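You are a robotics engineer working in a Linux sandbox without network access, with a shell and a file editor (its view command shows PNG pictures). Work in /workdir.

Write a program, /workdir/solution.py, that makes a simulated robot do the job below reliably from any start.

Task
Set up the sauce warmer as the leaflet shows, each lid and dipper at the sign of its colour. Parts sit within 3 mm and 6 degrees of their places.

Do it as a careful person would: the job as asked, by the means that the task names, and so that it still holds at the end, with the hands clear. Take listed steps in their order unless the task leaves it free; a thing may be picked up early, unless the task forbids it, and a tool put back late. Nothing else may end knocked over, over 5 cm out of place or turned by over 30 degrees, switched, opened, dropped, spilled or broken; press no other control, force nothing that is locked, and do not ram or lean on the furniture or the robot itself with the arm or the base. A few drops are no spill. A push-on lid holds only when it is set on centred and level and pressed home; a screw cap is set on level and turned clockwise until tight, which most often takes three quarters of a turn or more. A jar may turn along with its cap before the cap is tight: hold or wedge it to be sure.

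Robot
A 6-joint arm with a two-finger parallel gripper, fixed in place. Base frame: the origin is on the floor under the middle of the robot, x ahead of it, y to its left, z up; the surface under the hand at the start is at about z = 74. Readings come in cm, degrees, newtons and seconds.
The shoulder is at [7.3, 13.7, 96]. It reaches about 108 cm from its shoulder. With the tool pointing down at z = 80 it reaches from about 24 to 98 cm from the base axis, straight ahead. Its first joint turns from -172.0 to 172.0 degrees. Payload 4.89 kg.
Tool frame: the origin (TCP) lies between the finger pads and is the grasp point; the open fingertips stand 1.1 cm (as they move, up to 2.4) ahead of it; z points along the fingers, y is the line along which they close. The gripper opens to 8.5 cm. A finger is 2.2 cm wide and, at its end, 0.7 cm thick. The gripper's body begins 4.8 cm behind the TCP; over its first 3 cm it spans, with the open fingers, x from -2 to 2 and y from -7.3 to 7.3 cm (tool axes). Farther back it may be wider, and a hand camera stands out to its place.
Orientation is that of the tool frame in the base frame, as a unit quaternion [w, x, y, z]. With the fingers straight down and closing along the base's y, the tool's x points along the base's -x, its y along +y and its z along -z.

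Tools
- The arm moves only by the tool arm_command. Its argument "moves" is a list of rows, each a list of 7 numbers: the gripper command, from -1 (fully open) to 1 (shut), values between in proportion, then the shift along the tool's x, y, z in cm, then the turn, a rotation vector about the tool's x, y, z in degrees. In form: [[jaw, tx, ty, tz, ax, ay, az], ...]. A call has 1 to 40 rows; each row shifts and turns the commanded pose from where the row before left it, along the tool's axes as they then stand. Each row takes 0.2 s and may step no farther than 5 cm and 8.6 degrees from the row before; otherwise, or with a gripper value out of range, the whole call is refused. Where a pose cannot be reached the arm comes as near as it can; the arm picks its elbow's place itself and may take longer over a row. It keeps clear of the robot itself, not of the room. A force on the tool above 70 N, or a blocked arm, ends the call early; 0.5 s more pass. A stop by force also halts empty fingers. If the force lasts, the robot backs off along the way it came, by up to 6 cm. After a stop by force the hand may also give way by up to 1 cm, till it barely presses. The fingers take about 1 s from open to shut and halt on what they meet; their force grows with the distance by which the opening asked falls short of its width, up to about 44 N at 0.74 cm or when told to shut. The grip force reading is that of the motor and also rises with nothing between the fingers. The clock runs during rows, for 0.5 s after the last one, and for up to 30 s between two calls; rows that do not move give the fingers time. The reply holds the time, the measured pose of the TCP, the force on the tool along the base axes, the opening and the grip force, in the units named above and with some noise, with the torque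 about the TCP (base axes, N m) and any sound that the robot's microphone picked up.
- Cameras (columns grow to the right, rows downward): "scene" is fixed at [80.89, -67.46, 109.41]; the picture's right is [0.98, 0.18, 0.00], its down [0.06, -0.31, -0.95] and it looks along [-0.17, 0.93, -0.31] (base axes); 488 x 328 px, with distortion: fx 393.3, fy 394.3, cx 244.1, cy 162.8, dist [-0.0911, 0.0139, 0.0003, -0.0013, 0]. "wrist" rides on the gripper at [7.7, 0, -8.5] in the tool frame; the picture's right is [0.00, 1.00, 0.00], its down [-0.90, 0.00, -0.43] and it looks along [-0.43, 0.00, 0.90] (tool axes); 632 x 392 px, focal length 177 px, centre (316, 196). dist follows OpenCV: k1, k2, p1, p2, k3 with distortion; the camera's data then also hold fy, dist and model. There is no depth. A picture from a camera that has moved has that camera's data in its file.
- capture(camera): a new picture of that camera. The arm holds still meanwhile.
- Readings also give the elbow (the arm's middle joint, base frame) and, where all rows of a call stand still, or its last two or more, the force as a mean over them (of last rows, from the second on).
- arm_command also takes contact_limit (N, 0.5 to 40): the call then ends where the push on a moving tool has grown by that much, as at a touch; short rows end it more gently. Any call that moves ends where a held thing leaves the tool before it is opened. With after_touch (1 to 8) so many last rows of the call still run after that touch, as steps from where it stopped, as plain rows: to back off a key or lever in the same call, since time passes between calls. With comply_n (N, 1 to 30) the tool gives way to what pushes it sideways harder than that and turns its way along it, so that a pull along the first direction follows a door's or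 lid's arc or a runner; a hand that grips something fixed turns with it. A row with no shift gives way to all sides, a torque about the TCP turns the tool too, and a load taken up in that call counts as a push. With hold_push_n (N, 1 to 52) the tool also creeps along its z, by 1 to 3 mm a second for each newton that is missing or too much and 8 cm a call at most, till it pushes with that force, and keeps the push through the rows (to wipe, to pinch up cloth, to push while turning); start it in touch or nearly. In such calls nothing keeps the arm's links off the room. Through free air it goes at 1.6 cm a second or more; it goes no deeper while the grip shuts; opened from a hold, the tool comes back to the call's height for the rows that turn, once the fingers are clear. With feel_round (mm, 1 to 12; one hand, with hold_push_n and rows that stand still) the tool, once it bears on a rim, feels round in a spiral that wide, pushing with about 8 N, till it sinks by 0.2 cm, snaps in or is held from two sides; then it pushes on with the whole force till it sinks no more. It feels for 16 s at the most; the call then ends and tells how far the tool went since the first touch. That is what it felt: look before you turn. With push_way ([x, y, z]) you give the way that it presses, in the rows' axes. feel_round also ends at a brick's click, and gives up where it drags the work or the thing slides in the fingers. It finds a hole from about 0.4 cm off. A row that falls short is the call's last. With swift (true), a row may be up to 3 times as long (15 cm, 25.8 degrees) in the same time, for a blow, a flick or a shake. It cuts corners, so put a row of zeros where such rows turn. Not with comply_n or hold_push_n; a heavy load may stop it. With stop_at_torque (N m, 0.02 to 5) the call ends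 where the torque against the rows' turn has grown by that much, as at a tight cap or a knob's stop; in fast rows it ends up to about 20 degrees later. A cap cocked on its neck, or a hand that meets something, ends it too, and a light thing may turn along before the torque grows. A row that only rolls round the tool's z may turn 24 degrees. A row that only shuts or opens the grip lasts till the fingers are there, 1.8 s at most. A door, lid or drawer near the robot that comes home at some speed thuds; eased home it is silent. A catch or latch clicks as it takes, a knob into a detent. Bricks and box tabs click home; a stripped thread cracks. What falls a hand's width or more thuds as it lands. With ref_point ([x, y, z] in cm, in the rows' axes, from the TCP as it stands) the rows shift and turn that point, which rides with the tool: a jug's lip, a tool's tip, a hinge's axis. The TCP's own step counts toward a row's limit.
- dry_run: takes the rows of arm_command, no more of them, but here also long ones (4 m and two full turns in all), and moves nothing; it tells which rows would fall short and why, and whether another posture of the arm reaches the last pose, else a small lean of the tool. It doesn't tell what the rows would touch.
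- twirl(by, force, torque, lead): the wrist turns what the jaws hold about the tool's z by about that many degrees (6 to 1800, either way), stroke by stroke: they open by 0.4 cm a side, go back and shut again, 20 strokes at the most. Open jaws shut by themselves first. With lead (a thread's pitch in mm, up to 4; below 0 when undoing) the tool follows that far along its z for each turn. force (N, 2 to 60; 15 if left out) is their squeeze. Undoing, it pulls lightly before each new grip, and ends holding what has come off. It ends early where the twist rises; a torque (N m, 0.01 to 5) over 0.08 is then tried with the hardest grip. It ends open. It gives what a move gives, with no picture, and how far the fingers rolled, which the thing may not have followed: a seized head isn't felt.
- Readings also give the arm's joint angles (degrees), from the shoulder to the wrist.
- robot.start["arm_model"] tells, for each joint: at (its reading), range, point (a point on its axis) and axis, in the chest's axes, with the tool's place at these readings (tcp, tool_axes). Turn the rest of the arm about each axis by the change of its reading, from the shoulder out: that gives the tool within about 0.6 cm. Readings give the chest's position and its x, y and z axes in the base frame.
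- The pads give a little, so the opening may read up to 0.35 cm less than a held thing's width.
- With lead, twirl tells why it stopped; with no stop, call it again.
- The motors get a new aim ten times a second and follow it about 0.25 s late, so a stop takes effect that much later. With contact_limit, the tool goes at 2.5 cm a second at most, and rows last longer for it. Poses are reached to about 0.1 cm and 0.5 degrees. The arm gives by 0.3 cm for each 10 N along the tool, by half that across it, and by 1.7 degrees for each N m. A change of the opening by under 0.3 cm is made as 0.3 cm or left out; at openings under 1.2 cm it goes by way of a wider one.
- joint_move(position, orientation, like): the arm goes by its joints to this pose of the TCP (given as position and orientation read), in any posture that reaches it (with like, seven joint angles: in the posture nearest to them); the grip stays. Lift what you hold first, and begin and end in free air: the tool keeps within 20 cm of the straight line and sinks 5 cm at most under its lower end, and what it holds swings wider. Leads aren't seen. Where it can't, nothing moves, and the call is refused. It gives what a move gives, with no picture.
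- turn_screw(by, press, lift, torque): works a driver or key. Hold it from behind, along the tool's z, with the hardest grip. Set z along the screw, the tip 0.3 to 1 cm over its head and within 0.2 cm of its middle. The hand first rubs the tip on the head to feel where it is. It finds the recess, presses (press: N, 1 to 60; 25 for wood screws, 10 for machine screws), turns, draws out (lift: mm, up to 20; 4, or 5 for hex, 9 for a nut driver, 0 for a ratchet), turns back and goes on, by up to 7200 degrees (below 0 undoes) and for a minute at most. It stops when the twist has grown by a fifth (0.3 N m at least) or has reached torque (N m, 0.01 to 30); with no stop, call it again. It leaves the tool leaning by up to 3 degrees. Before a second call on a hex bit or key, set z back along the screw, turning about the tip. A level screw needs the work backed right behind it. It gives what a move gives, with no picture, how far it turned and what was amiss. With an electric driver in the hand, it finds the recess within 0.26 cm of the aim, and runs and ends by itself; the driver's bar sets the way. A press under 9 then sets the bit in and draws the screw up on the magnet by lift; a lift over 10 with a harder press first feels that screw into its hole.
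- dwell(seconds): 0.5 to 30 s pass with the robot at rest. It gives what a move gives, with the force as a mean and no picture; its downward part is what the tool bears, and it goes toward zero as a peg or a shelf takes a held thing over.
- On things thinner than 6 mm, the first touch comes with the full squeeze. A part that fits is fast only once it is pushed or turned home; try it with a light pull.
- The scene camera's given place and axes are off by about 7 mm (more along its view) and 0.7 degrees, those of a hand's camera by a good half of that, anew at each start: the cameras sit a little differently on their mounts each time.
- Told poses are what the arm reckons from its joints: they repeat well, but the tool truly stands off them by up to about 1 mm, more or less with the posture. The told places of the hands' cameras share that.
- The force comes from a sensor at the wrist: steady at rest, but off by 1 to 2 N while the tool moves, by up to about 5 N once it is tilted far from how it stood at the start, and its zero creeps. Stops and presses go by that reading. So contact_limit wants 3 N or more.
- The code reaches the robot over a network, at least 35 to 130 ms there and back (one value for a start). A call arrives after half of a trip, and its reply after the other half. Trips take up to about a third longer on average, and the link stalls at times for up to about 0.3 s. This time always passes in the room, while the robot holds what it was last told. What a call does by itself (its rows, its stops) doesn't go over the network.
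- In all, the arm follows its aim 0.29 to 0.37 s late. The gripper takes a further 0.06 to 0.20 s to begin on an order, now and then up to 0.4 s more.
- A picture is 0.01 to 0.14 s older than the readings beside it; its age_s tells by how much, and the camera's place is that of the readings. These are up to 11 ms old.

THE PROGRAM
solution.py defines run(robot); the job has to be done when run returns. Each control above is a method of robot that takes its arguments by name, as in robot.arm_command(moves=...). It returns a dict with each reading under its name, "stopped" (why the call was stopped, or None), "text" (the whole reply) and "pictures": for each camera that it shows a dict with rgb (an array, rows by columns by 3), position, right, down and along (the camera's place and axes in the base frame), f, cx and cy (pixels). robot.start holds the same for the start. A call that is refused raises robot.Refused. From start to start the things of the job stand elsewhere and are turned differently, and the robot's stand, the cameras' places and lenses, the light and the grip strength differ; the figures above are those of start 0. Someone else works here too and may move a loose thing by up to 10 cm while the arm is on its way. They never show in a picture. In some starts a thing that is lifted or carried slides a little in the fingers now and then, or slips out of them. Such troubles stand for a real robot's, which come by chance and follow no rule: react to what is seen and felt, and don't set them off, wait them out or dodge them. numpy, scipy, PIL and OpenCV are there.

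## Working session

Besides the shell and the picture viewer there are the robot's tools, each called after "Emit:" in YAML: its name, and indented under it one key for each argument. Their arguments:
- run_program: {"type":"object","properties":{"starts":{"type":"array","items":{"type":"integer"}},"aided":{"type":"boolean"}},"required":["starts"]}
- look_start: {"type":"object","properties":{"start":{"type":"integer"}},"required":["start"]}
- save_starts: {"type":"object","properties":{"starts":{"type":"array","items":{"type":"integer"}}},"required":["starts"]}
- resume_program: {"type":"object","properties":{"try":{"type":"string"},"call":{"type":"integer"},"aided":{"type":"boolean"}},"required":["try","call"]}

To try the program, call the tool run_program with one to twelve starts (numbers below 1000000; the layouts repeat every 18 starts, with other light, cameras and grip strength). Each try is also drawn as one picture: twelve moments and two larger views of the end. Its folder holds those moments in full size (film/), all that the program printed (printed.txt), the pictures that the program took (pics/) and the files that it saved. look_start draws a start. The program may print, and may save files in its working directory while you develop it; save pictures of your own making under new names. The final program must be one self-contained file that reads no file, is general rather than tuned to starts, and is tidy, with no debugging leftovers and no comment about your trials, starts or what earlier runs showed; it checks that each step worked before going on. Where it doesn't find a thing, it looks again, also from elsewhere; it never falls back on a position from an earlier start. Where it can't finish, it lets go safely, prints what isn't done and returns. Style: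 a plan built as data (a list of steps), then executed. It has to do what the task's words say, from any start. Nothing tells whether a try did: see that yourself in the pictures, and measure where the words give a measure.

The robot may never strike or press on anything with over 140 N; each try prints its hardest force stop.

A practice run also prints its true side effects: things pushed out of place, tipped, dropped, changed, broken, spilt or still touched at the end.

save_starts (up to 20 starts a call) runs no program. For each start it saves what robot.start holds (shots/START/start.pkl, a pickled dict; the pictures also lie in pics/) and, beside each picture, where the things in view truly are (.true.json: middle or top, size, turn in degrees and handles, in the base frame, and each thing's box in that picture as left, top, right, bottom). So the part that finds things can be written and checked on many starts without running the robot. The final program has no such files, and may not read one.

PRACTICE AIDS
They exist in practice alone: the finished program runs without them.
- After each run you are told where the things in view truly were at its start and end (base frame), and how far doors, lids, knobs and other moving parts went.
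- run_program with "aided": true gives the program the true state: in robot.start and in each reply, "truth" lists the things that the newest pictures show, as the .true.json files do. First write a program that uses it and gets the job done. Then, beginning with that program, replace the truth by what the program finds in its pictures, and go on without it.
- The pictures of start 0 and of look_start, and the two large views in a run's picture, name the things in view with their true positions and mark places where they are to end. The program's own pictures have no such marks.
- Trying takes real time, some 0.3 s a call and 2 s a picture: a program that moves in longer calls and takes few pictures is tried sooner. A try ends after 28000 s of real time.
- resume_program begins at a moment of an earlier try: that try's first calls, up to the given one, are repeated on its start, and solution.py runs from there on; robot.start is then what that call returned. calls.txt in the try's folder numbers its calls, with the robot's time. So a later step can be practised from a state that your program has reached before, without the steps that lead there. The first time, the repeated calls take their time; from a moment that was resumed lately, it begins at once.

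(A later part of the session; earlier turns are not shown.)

```bash
cd /workdir; ls; wc -l src/*.py; cat build.sh
```

```text
__pycache__
ba.py
build.sh
dev.py
e1.py
e2.py
e3.py
e4.py
ed.py
explib.py
fitshape.py
fs2.py
fs3.py
fs4.py
head.py
lg.sh
maxtrouble.txt
mm.py
mont.py
mont2.py
ortho.py
pic.py
pics
runs
shots
show.py
solution.py
src
src_bak_025
src_bak_030
st.py
start0
sv
t1.py
t10.py
t11.py
t12.py
t13.py
t14.py
t15.py
t16.py
t17.py
t18.py
t19.py
t2.py
t3.py
t4.py
t5.py
t6.py
t7.py
t8.py
t9.py
up.py
v
   236 src/a_geometry.py
   279 src/b_parts.py
    53 src/c_gripper.py
   152 src/d_vision.py
   235 src/e_search.py
   131 src/f_arm.py
   282 src/g_world.py
   193 src/h_scout.py
   272 src/m_worker.py
    31 src/p_plan.py
    11 src/r_run.py
    28 src/t_survey.py
   114 src/x_debug.py
    15 src/y_exp.py
  2032 total
#!/bin/bash
# build.sh [extra files]: concatenates src/[a-s]_*.py and the extras into solution.py
cd /workdir; cat src/[a-s]_*.py "$@" > solution.py; python3 -m py_compile solution.py && wc -l solution.py
```

```bash
cd /workdir; cat src/a_*.py src/b_*.py
```

```text
"""Sets up the sauce warmer as its leaflet shows.

Every part is found by fitting a model of its edges to pictures of the hand camera. A grasp is
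chosen that is clear of all other things both where the part lies and where it goes. The part is
looked at again in the hand, lowered into its seat by touch, and checked there.

Units are cm, degrees and newtons. A pose is a 4 x 4 matrix, in the robot's base frame unless
its name or comment says otherwise.
"""
import collections
import contextlib
import dataclasses
import functools
import itertools
from dataclasses import dataclass, field

import cv2
import numpy as np
from scipy import ndimage
from scipy.spatial.transform import Rotation


# ---------------------------------------------------------------------------------- geometry

X, Y, Z = np.eye(3)


def shift(*offset):
    pose = np.eye(4)
    pose[:3, 3] = np.ravel(offset)
    return pose


def spin(vector):
    """The turn about a vector by its length in degrees."""
    pose = np.eye(4)
    pose[:3, :3] = cv2.Rodrigues(np.radians(np.asarray(vector, float)))[0]
    return pose


def spin_of(pose):
    return Rotation.from_matrix(pose[:3, :3]).as_rotvec(degrees=True)


def inverse(pose):
    return np.linalg.inv(pose)


def moved(pose, points):
    return np.asarray(points) @ pose[:3, :3].T + pose[:3, 3]


def norm(vectors):
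    return np.linalg.norm(vectors, axis=-1)


def unit(vectors):
    return vectors / np.maximum(norm(vectors), 1e-9)[..., None]


def cross(a, b):
    """The cross product of two single vectors (much quicker than numpy's for these)."""
    return np.array([a[1] * b[2] - a[2] * b[1], a[2] * b[0] - a[0] * b[2], a[0] * b[1] - a[1] * b[0]])


def angle_between(a, b):
    return np.degrees(np.arccos(np.clip(unit(a) @ unit(b), -1, 1)))


def swing(a, b):
    """The shortest turn that takes direction a to direction b, as a vector."""
    return unit(cross(a, b)) * angle_between(a, b)


def nudged(pose, offset=(0, 0, 0), turn=(0, 0, 0), about=None):
    """The pose turned about a point (its own origin if none) and shifted, along the base axes."""
    about = pose[:3, 3] if about is None else about
    return shift(about + offset) @ spin(turn) @ shift(-about) @ pose


def heading(pose):
    return np.degrees(np.arctan2(pose[1, 0], pose[0, 0]))


def wrapped(degrees):
    return (degrees + 180) % 360 - 180


def gap(pose, goal):
    """How far two poses lie apart, in cm and in degrees."""
    return norm(pose[:3, 3] - goal[:3, 3]), norm(spin_of(inverse(pose) @ goal))


def spaced(a, b, step):
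    """Points about one step apart along a line, without its ends."""
    a, b = np.asarray(a, float), np.asarray(b, float)
    count = max(1, round(float(norm(b - a)) / step))
    return a + np.outer((np.arange(count) + 0.5) / count, b - a)


def ring(count):
    """Level directions, evenly spread."""
    angles = np.linspace(0, 2 * np.pi, count, endpoint=False)
    return np.c_[np.cos(angles), np.sin(angles), 0 * angles]


class Shape:
    """Boxes and upright cylinders with cuts through them, and the edges and colours they show."""

    def __init__(self, step=0.35):
        self.step = step
        self.solids, self.cuts = [], []     # rows of: middle, half size, whether round
        self.drums = []                     # round walls, whose outline moves with the view
        self.points, self.tangents = np.zeros((0, 3)), np.zeros((0, 3))
        self.facing = np.zeros((0, 3))      # the side from which alone an edge shows, if any
        self.patches = {}                   # colour: points on the surface

    def edge(self, points, tangents, facing):
        self.points = np.vstack([self.points, points])
        self.tangents = np.vstack([self.tangents, np.broadcast_to(tangents, points.shape)])
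        self.facing = np.vstack([self.facing, np.broadcast_to(facing, points.shape)])

    def line(self, *corners, facing=0):
        for a, b in itertools.pairwise(np.array(corners, float)):
            self.edge(spaced(a, b, self.step), unit(b - a), facing)

    def rectangle(self, x, y, length, width, z, facing=0):
        self.line(*[(x + i * length / 2, y + j * width / 2, z)
                    for i, j in ((1, 1), (-1, 1), (-1, -1), (1, -1), (1, 1))], facing=facing)

    def circle(self, x, y, radius, z, facing=0):
        out = ring(4 * round(1.6 * radius / self.step))
        self.edge(out * radius + (x, y, z), np.cross(Z, out), facing)

    def box(self, x, y, length, width, low, high, edges="", cut=False):
        (self.cuts if cut else self.solids).append(
            (x, y, (low + high) / 2, length / 2, width / 2, (high - low) / 2 + 0.01 * cut, 0))
        for z, facing in self.levels(low, high, edges):
            self.rectangle(x, y, length, width, z, facing)
        if "side" in edges:
            for i, j in itertools.product((-length / 2, length / 2), (-width / 2, width / 2)):
                self.line((x + i, y + j, low), (x + i, y + j, high))

    def cylinder(self, x, y, radius, low, high, edges="", cut=False):
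        (self.cuts if cut else self.solids).append(
            (x, y, (low + high) / 2, radius, radius, (high - low) / 2 + 0.01 * cut, 1))
        for z, facing in self.levels(low, high, edges):
            self.circle(x, y, radius, z, facing)
        if "side" in edges:
            self.drums.append((spaced((x, y, low), (x, y, high), self.step), radius))

    @staticmethod
    def levels(low, high, edges):
        """A sheet shows only the outline of the face that is turned to the eye."""
        named = {"top": [(high, 0)], "foot": [(low, 0)], "sheet": [(high, Z), (low, -Z)]}
        return [level for name in edges.split() for level in named.get(name, [])]

    def paint(self, colour, points):
        self.patches[colour] = np.vstack([self.patches.get(colour, np.zeros((0, 3))), points])

    def edges_from(self, eye):
        """Points and tangents of all edges, hidden or not, for an eye in the shape's frame."""
        shown = ((eye - self.points) * self.facing).sum(1) >= 0
        points, tangents = [self.points[shown]], [self.tangents[shown]]
        for axis, radius in self.drums:
            to_eye = (eye - axis[0]) * (1, 1, 0)
            cos = radius / max(norm(to_eye), 1e-6)
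            if cos < 0.9:
                for side in (-1, 1):
                    out = cos * unit(to_eye) + side * np.sqrt(1 - cos ** 2) * np.cross(Z, unit(to_eye))
                    points.append(axis + radius * out)
                    tangents.append(np.tile(Z, (len(axis), 1)))
        return np.vstack(points), np.vstack(tangents)

    @staticmethod
    def crossings(bodies, starts, ways):
        """How far along each ray it enters and leaves each body."""
        bodies = np.array(bodies)
        at, ways = starts[:, None] - bodies[:, :3], np.where(abs(ways) < 1e-7, 1e-7, ways)[:, None]
        half, is_round = bodies[:, 3:6] * np.sign(ways), bodies[:, 6] > 0
        near, far = (-half - at) / ways, (half - at) / ways
        enter, leave = near.max(-1), far.min(-1)
        a, b = (ways[..., :2] ** 2).sum(-1), (at * ways)[..., :2].sum(-1)
        root = np.sqrt(np.maximum(b * b - a * ((at[..., :2] ** 2).sum(-1) - bodies[:, 3] ** 2), 0))
        return (np.where(is_round, np.maximum(enter, (-b - root) / a), enter),
                np.where(is_round, np.minimum(leave, (-b + root) / a), leave))

    def hides(self, points, eye):
        """Which points the shape hides from an eye, all in the shape's frame."""
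        ways = unit(eye - points)
        enter, leave = self.crossings(self.solids, points, ways)
        enter = np.maximum(enter, 0)
        blocked = (leave - enter > 0.06) & (enter < norm(eye - points)[:, None])
        if self.cuts:
            cut_in, cut_out = self.crossings(self.cuts, points, ways)
            blocked &= ~((cut_in[:, None] < enter[..., None] + 0.05)
                         & (cut_out[:, None] > leave[..., None] - 0.05)).any(-1)
        return blocked.any(-1)

    def distance(self, points):
        """How far points in the shape's frame lie outside it (negative inside)."""
        def nearest(bodies, bore):
            bodies = np.array(bodies)
            at, is_round = points[:, None] - bodies[:, :3], bodies[:, 6] > 0
            x, y, z = np.moveaxis(abs(at) - bodies[:, 3:6], -1, 0)
            x = np.where(is_round, np.hypot(at[..., 0], at[..., 1]) - bodies[:, 3], x)
            over = np.stack([x, np.where(is_round, -np.inf, y), z - bore * is_round])
            return (np.sqrt((np.maximum(over, 0) ** 2).sum(0)) + np.minimum(over.max(0), 0)).min(1)
        outside = nearest(self.solids, 0)
        return np.maximum(outside, -nearest(self.cuts, 2.0)) if self.cuts else outside

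    def outline(self):
        """Points along the rims of all its solids, about 1 cm apart."""
        rims = Shape(step=1.0)
        for x, y, z, a, b, c, is_round in self.solids:
            if is_round:
                rims.cylinder(x, y, a, z - c, z + c, "top foot")
            else:
                rims.box(x, y, 2 * a, 2 * b, z - c, z + c, "top side foot")
        return rims.points

    def bounds(self):
        solids = np.array(self.solids)
        return (solids[:, :3] - solids[:, 3:6]).min(0), (solids[:, :3] + solids[:, 3:6]).max(0)

    def middle(self):
        return np.mean(self.bounds, axis=0)

    def radius(self):
        return norm(self.bounds[1] - self.middle)


# ------------------------------------------------------------------------------------- parts
# A shape's origin is the middle of its foot. The base's x runs along it, its signs are at -y.

TABLE_HEIGHT = 74.0
BOARD_SIZE = np.array([88.0, 34.0])
BOARD_THICKNESS = 1.0
COLOURS = ("red", "green", "yellow")
PITCH = 9.0                                  # between the three places of the warmer
DECK = 1.8                                   # height of the base's deck
CANDLE_Y, DIPPER_Y, SIGN_Y = -1.0, 6.4, -7.84
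PANEL_X, PANEL_HEIGHT, SIGN_HEIGHT = 14.0, 8.0, 4.38
PLATE_THICKNESS, RIM_THICKNESS, POT_HEIGHT, LID_PLUG = 0.5, 0.3, 5.2, 0.5


def either_way(*values):
    return sorted({sign * value for value in values for sign in (-1, 1)})


def board_shape():
    shape = Shape(step=1.5)
    shape.box(0, 0, *BOARD_SIZE, -BOARD_THICKNESS, 0, "top")
    shape.paint("wood", [(x, y, 0) for x in range(-43, 44, 2) for y in range(-16, 17, 4)])
    shape.paint("grey", [(x, y, 0) for x in range(-48, 49, 2) for y in range(-18, 19, 4)
                         if abs(x) > 44 or abs(y) > 17])
    return shape


def leaflet_shape():
    shape = Shape(step=0.7)
    shape.box(0, 14.85, 42.0, 29.7, -0.3, 0, "top")
    shape.paint("white", [(x, y, 0) for x in np.linspace(-20, 20, 21) for y in (0.5, 1.5)]
                + [(x, y, 0) for x in either_way(17, 19, 20.5) for y in (3, 5, 7)])
    return shape


def base_shape():
    shape = Shape(step=0.5)
    shape.box(0, 0, 29.87, 17.47, 0, DECK, "top")
    for x in (-PITCH, 0, PITCH):
        for y, inner, top in ((CANDLE_Y, 2.29, 2.4), (DIPPER_Y, 1.89, 2.95)):
            shape.cylinder(x, y, inner + 0.3, DECK, top, "top foot")
            shape.cylinder(x, y, inner, DECK, top, "foot", cut=True)
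            shape.circle(x, y, inner, top - 0.09)
        shape.box(x, SIGN_Y, 5.92, 1.21, DECK, 2.96, "top side foot")
        shape.box(x, SIGN_Y, 5.34, 0.6, DECK, 2.96, cut=True)
        shape.rectangle(x, SIGN_Y, 5.32, 0.57, 2.8)
    for x in (-PANEL_X, PANEL_X):
        shape.box(x, CANDLE_Y, 1.19, 9.68, DECK, 3.97, "top side foot")
        shape.box(x, CANDLE_Y, 0.64, 9.16, DECK, 3.97, cut=True)
        shape.rectangle(x, CANDLE_Y, 0.62, 9.14, 3.8)
    shape.paint("grey", [(x, y, DECK) for x in (-13, -4.5, 4.5, 13) for y in (-6.5, -3, 2, 5, 8)])
    return shape


def candle_shape():
    shape = Shape(step=0.25)
    shape.cylinder(0, 0, 2.19, 0, 2.18, "top side foot")
    shape.circle(0, 0, 2.0, 2.18)
    shape.paint("white", np.vstack([ring(8) * 1.6, ring(4) * 0.7]) + (0, 0, 2.17))
    return shape


def panel_shape(faces=True):
    """Without its faces, only its corners: all that tells its pose when it is seen edge on."""
    shape = Shape(step=0.3)
    shape.box(0, 0, 0.47, 8.94, 0, PANEL_HEIGHT - 0.02)
    shape.box(0, 0, 0.47, 3.96, PANEL_HEIGHT - 0.02, 8.95)
    shape.box(0, 0, 0.47, 3.44, 8.95, 9.19)
    corners = [(4.47, 0), (4.47, 7.98), (1.98, 7.98), (1.72, 9.19)]
    corners += [(-y, z) for y, z in corners[::-1]]
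    for y, z in corners:
        shape.edge(np.array([(x, y, z) for x in (-0.1, 0, 0.1)]), X, 0)
    for side in (-1, 1) if faces else ():
        x = 0.23 * side
        shape.line(*[(x, y, z) for y, z in corners + corners[:1]])
        for y in either_way(0.8, 2.4):
            shape.line((x, y - 0.19, 2.84), (x, y - 0.19, 6.34), (x, y + 0.19, 6.34),
                       (x, y + 0.19, 2.84), (x, y - 0.19, 2.84), facing=side * X)
    shape.paint("grey", [(0, y, 8.0) for y in either_way(2.6, 3.3, 4)] + [(0, y, 9.1) for y in (-1.3, 0, 1.3)])
    return shape


def plate_shape():
    shape = Shape(step=0.45)
    shape.box(0, 0, 30.46, 9.43, 0, PLATE_THICKNESS, "sheet")
    for x in (-PITCH, 0, PITCH):
        shape.cylinder(x, 0, 3.7, 0, PLATE_THICKNESS, "sheet", cut=True)
    for x in (-PANEL_X, PANEL_X):
        shape.box(x, 0, 0.65, 4.19, 0, PLATE_THICKNESS, "sheet", cut=True)
    shape.paint("grey", [(x, y, PLATE_THICKNESS) for x in (-13, -4.5, 4.5, 13) for y in (-3.5, 3.5)])
    return shape


def pot_shape():
    shape = Shape(step=0.3)
    shape.cylinder(0, 0, 4.17, POT_HEIGHT - RIM_THICKNESS, POT_HEIGHT - 0.02, "sheet")
    shape.cylinder(0, 0, 3.58, 0, POT_HEIGHT - RIM_THICKNESS, "side")
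    shape.cylinder(0, 0, 3.43, 0.15, POT_HEIGHT - 0.02, "top foot", cut=True)
    shape.circle(0, 0, 3.58, 0, facing=-Z)
    shape.paint("grey", np.vstack([ring(12) * 3.8, ring(4) * 2]) + (0, 0, POT_HEIGHT - 0.05))
    return shape


def lid_shape(colour):
    shape = Shape(step=0.25)
    shape.cylinder(0, 0, 3.25, 0, LID_PLUG)
    shape.cylinder(0, 0, 4.1, LID_PLUG, 0.8, "sheet")
    shape.cylinder(0, 0, 1.06, 0.8, 3.1, "top side foot")
    shape.paint(colour, [(x, y, z) for x, y, _ in ring(4) * 0.6 for z in (1.5, 2.7)])
    shape.paint("grey", ring(12) * 3.5 + (0, 0, 0.8))
    return shape


def dipper_shape(colour):
    """The stem stands on the cup's +y side."""
    shape = Shape(step=0.25)
    shape.cylinder(0, 0, 1.78, 0, 3.0, "top side")
    shape.cylinder(0, 0, 1.62, 0.15, 3.0, cut=True)
    shape.circle(0, 0, 1.78, 0, facing=-Z)
    shape.box(0, 1.5, 0.98, 0.22, 3.05, 10.0, "side")
    shape.box(0, 1.5, 1.48, 1.06, 10.08, 13.92, "top side foot")
    shape.paint(colour, [(x, 1.5, z) for x in (-0.35, 0.35) for z in (10.7, 11.6, 12.5, 13.4)])
    return shape


def sign_shape(colour):
    shape = Shape(step=0.25)
    shape.box(0, 0, 5.14, 0.47, 0, SIGN_HEIGHT, "top side foot")
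    shape.paint(colour, [(x, 0, z) for x in (-2.2, -1.1, 0, 1.1, 2.2) for z in (3.5, 4.0)])
    return shape


def blocks(*boxes):
    shape = Shape()
    for box in boxes:
        shape.box(*box)
    return shape


def table_shape():
    """The board, the table under it and the wall behind it, in the board's frame."""
    return blocks((0, 0, *BOARD_SIZE, -BOARD_THICKNESS, 0), (0, 20, 146, 79, -5, -BOARD_THICKNESS),
                  (0, 62, 200, 8, -5, 80))


@dataclass(frozen=True, eq=False)
class Grasp:
    """A way to hold a part: the tool's pose in the part's frame."""
    tool: np.ndarray
    width: float
    cost: float
    sidle: float = 0.0              # the fingers come in from this far along the tool's x
    wedging: tuple = ()             # the tool's poses from closing the fingers on, if it then leans over
    grounded: bool = False          # the fingertips go down to what the part lies on
    rearing: bool = False           # the part is stood up on its foot before it is lifted
    profile: Shape = None           # what shows of the part in the fingers, if that is not its shape

    @property
    def first(self):
        """The tool's pose in which the fingers close."""
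        return self.wedging[0] if self.wedging else self.tool

    @property
    def opening(self):
        return min(self.width + (0.95 if self.grounded else 1.2), FULL_OPENING)


def grasps(points, closings, width, leans, depths, cost=0.0, sidles=(0.0,), **traits):
    """Grasps from above, leaning about the closing line, with the tips some depth past a point."""
    result = []
    for point, closing, lean, sidle in itertools.product(points, closings, leans, sidles):
        axes = np.eye(4)
        axes[:3, :3] = np.c_[cross(Z, closing), closing, -Z]
        result += [Grasp(shift(point) @ axes @ spin(lean * Y) @ shift(0, 0, depth - fingertip(width)),
                         width, cost + abs(lean) / 50 + 0.7 * rank, sidle, **traits)
                   for rank, depth in enumerate(depths)]
    return result


def flat_grasps(height, closings, width, leans, **traits):
    """Grasps on the edges of a sheet that lies flat: the fingers' lowest corners are at its far face."""
    result = []
    for grasp in grasps([0 * X], closings, width, either_way(*leans), (0,), 2, grounded=True, **traits):
        down = unit(grasp.tool[:3, 2] * (1, 1, 0))
        corners = moved(grasp.tool, [(x, 0, fingertip(width)) for x in (-1.1, 1.1)])
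        lowest = corners[(corners @ (down + 0.01 * Z)).argmax()]
        result.append(dataclasses.replace(grasp, tool=shift(0.1 * down + height * Z - lowest) @ grasp.tool))
    return result


def wedge_grasps():
    """The plate is too wide for the fingers, and too heavy to stay level when pinched off its middle.

    So a bridge between its holes is pinched and raised and, while the far end still rests, the hand
    leans over until one finger is under the bridge and the other on top.
    """
    result = []
    for side in (-1, 1):
        bridge = np.array([side * PITCH / 2, 0, PLATE_THICKNESS / 2])
        for grasp in grasps([bridge], (X, -X), 1.45, [0], (1.35,)):
            *path, tool = [nudged(shift(-0.5 * Z) @ grasp.tool, lift * Z, -lean * side * Y, bridge)
                           for lift, lean in ((2.0, 13), (2.7, 26), (2.7, 55), (0, 43))]
            result.append(dataclasses.replace(grasp, tool=tool, wedging=(grasp.tool, *path), grounded=True))
    return result


@dataclass(frozen=True, eq=False)
class Kind:
    name: str
    shape: Shape
    symmetry: int           # so many turns about its z leave it the same; 0 if it is round
    rests: tuple            # how it may stand: (turn, heights of its lowest point over the board)
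    tumbles: tuple = ()     # the turns in which it may lie after a fall
    grasps: tuple = ()
    stand: Shape = None     # what holds it up at the start
    entry: float = 0.0      # how deep it goes into its seat
    drop: float = 0.0       # how far over its seat the fingers have to let it go
    play: float = 0.0       # how far off the middle of its seat it is sure to go in
    steady: bool = True     # whether it can be left standing on the board

    def equivalents(self, pose):
        """The poses that are the same as one, for all that shows."""
        return [pose @ spin(turn * Z) for turn in range(0, 360, 360 // (self.symmetry or 24))]

    @property
    def falls(self):
        """The rests in which it may lie on the board or the table."""
        return tuple((turn, [height]) for turn in self.tumbles for height in (0, -BOARD_THICKNESS))

    def slants(self):
        """Turns in which it may lean on other things after a fall."""
        tilts = range(5, 31, 5) if self.shape.radius > 10 else range(20, 180, 25)
        rolls = range(0, 360 // self.symmetry, 45) if self.symmetry else [0]
        return [spin_of(spin(tilt * X) @ spin(roll * Z)) for tilt in tilts for roll in rolls]


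def make_kinds():
    on_board, on_table = (0 * X, [0.0]), (0 * X, [-BOARD_THICKNESS])

    def anywhere(tilt):
        return on_board, on_table, (tilt * X, [-BOARD_THICKNESS])
    rolled = [spin_of(spin((94.5 + 6.5 * np.cos(np.radians(roll))) * X) @ spin(roll * Z))
              for roll in range(0, 360, 40)]
    both_x, both_y, edge_on = (X, -X), (Y, -Y), panel_shape(faces=False)
    kinds = [
        Kind("leaflet", leaflet_shape(), 1, ((60 * X, [-0.7]),), stand=blocks((0, 14, 41.6, 27, -15, -0.3))),
        Kind("base", base_shape(), 1, (on_board,)),
        Kind("plate", plate_shape(), 2, ((0 * X, [1.5]),), (0 * X,), wedge_grasps(),
             blocks(*[(x, 0, 0.6, 11, -1.5, 0) for x in either_way(PITCH / 2)]), entry=1.2, play=0.04),
        Kind("pot", pot_shape(), 0, anywhere(15), (180 * X, 97 * X),
             grasps([(0, 0, 5.05)], [Y], 8.3, either_way(0, 12, 24, 36), (0.8,), sidles=(-3, 3))
             + grasps([(0, 0, 2.0)], [Y], 7.16, either_way(*range(60, 181, 15)), (0.8,), cost=1),
             entry=4.9, drop=0.9, play=0.05),
        Kind("candle", candle_shape(), 0, anywhere(19), (180 * X, 90 * X),
             grasps([(0, 0, 1.75)], [Y], 4.38, either_way(0, 12, 24, 36, 48, 60), (0.8, 0.45))
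             + grasps([(0, 0, 1.0)], [Y], 4.38, either_way(*range(75, 181, 15)), (0.6, 0), cost=1), entry=0.6),
        *(Kind(f"{colour} lid", lid_shape(colour), 0, anywhere(15), (141 * X, 180 * X),
               grasps([(0, 0, 2.4)], [Y], 2.2, either_way(0, 12, 24, 36, 48), (1.15, 0.7)), entry=0.5, play=0.1)
          for colour in COLOURS),
        *(Kind(f"{colour} sign", sign_shape(colour), 2, (on_board,), (90 * X,),
               grasps([(0, 0, 3.4)], both_x, 5.2, either_way(*range(0, 100, 12)), (1.4, 0.9))
               + flat_grasps(3.4, both_x, 5.2, (35, 48, 60, 90, 115)),
               blocks((0, 0, 6.1, 1.3, 0, 1.25)), entry=1.2)
          for colour in COLOURS),
        *(Kind(f"{colour} dipper", dipper_shape(colour), 1, (on_board, on_table), rolled,
               grasps([(0, 1.5, 12.2)], both_y, 1.2, either_way(0, 15, 30, 45, 60), (1.5,))
               + grasps([(0, 1.5, 12.2)], both_x, 1.6, either_way(0, 15, 30, 45, 60), (1.5,))
               + grasps([(0, 0, 1.8)], ring(12), 3.6, either_way(60, 75, 90, 105, 120), (0.9,), cost=1),
               entry=1.2)
          for colour in COLOURS),
        Kind("panel", panel_shape(), 2, (on_board,), (90 * Y,),
             grasps([(0, 0, 8.0)], both_x, 0.5, either_way(0, 15, 30, 45), (1.5,), profile=edge_on)
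             + grasps([(0, y, 7.0) for y in either_way(2.8)], both_x, 0.5, either_way(*range(0, 61, 15)), (1.5,),
                      cost=1, profile=edge_on)
             + flat_grasps(8.8, both_y, 3.96, (35, 45, 55), rearing=True),
             blocks((0, 0, 1.3, 9.9, 0, 1.6)), entry=2.2, steady=False)]
    return {kind.name: kind for kind in kinds}
```

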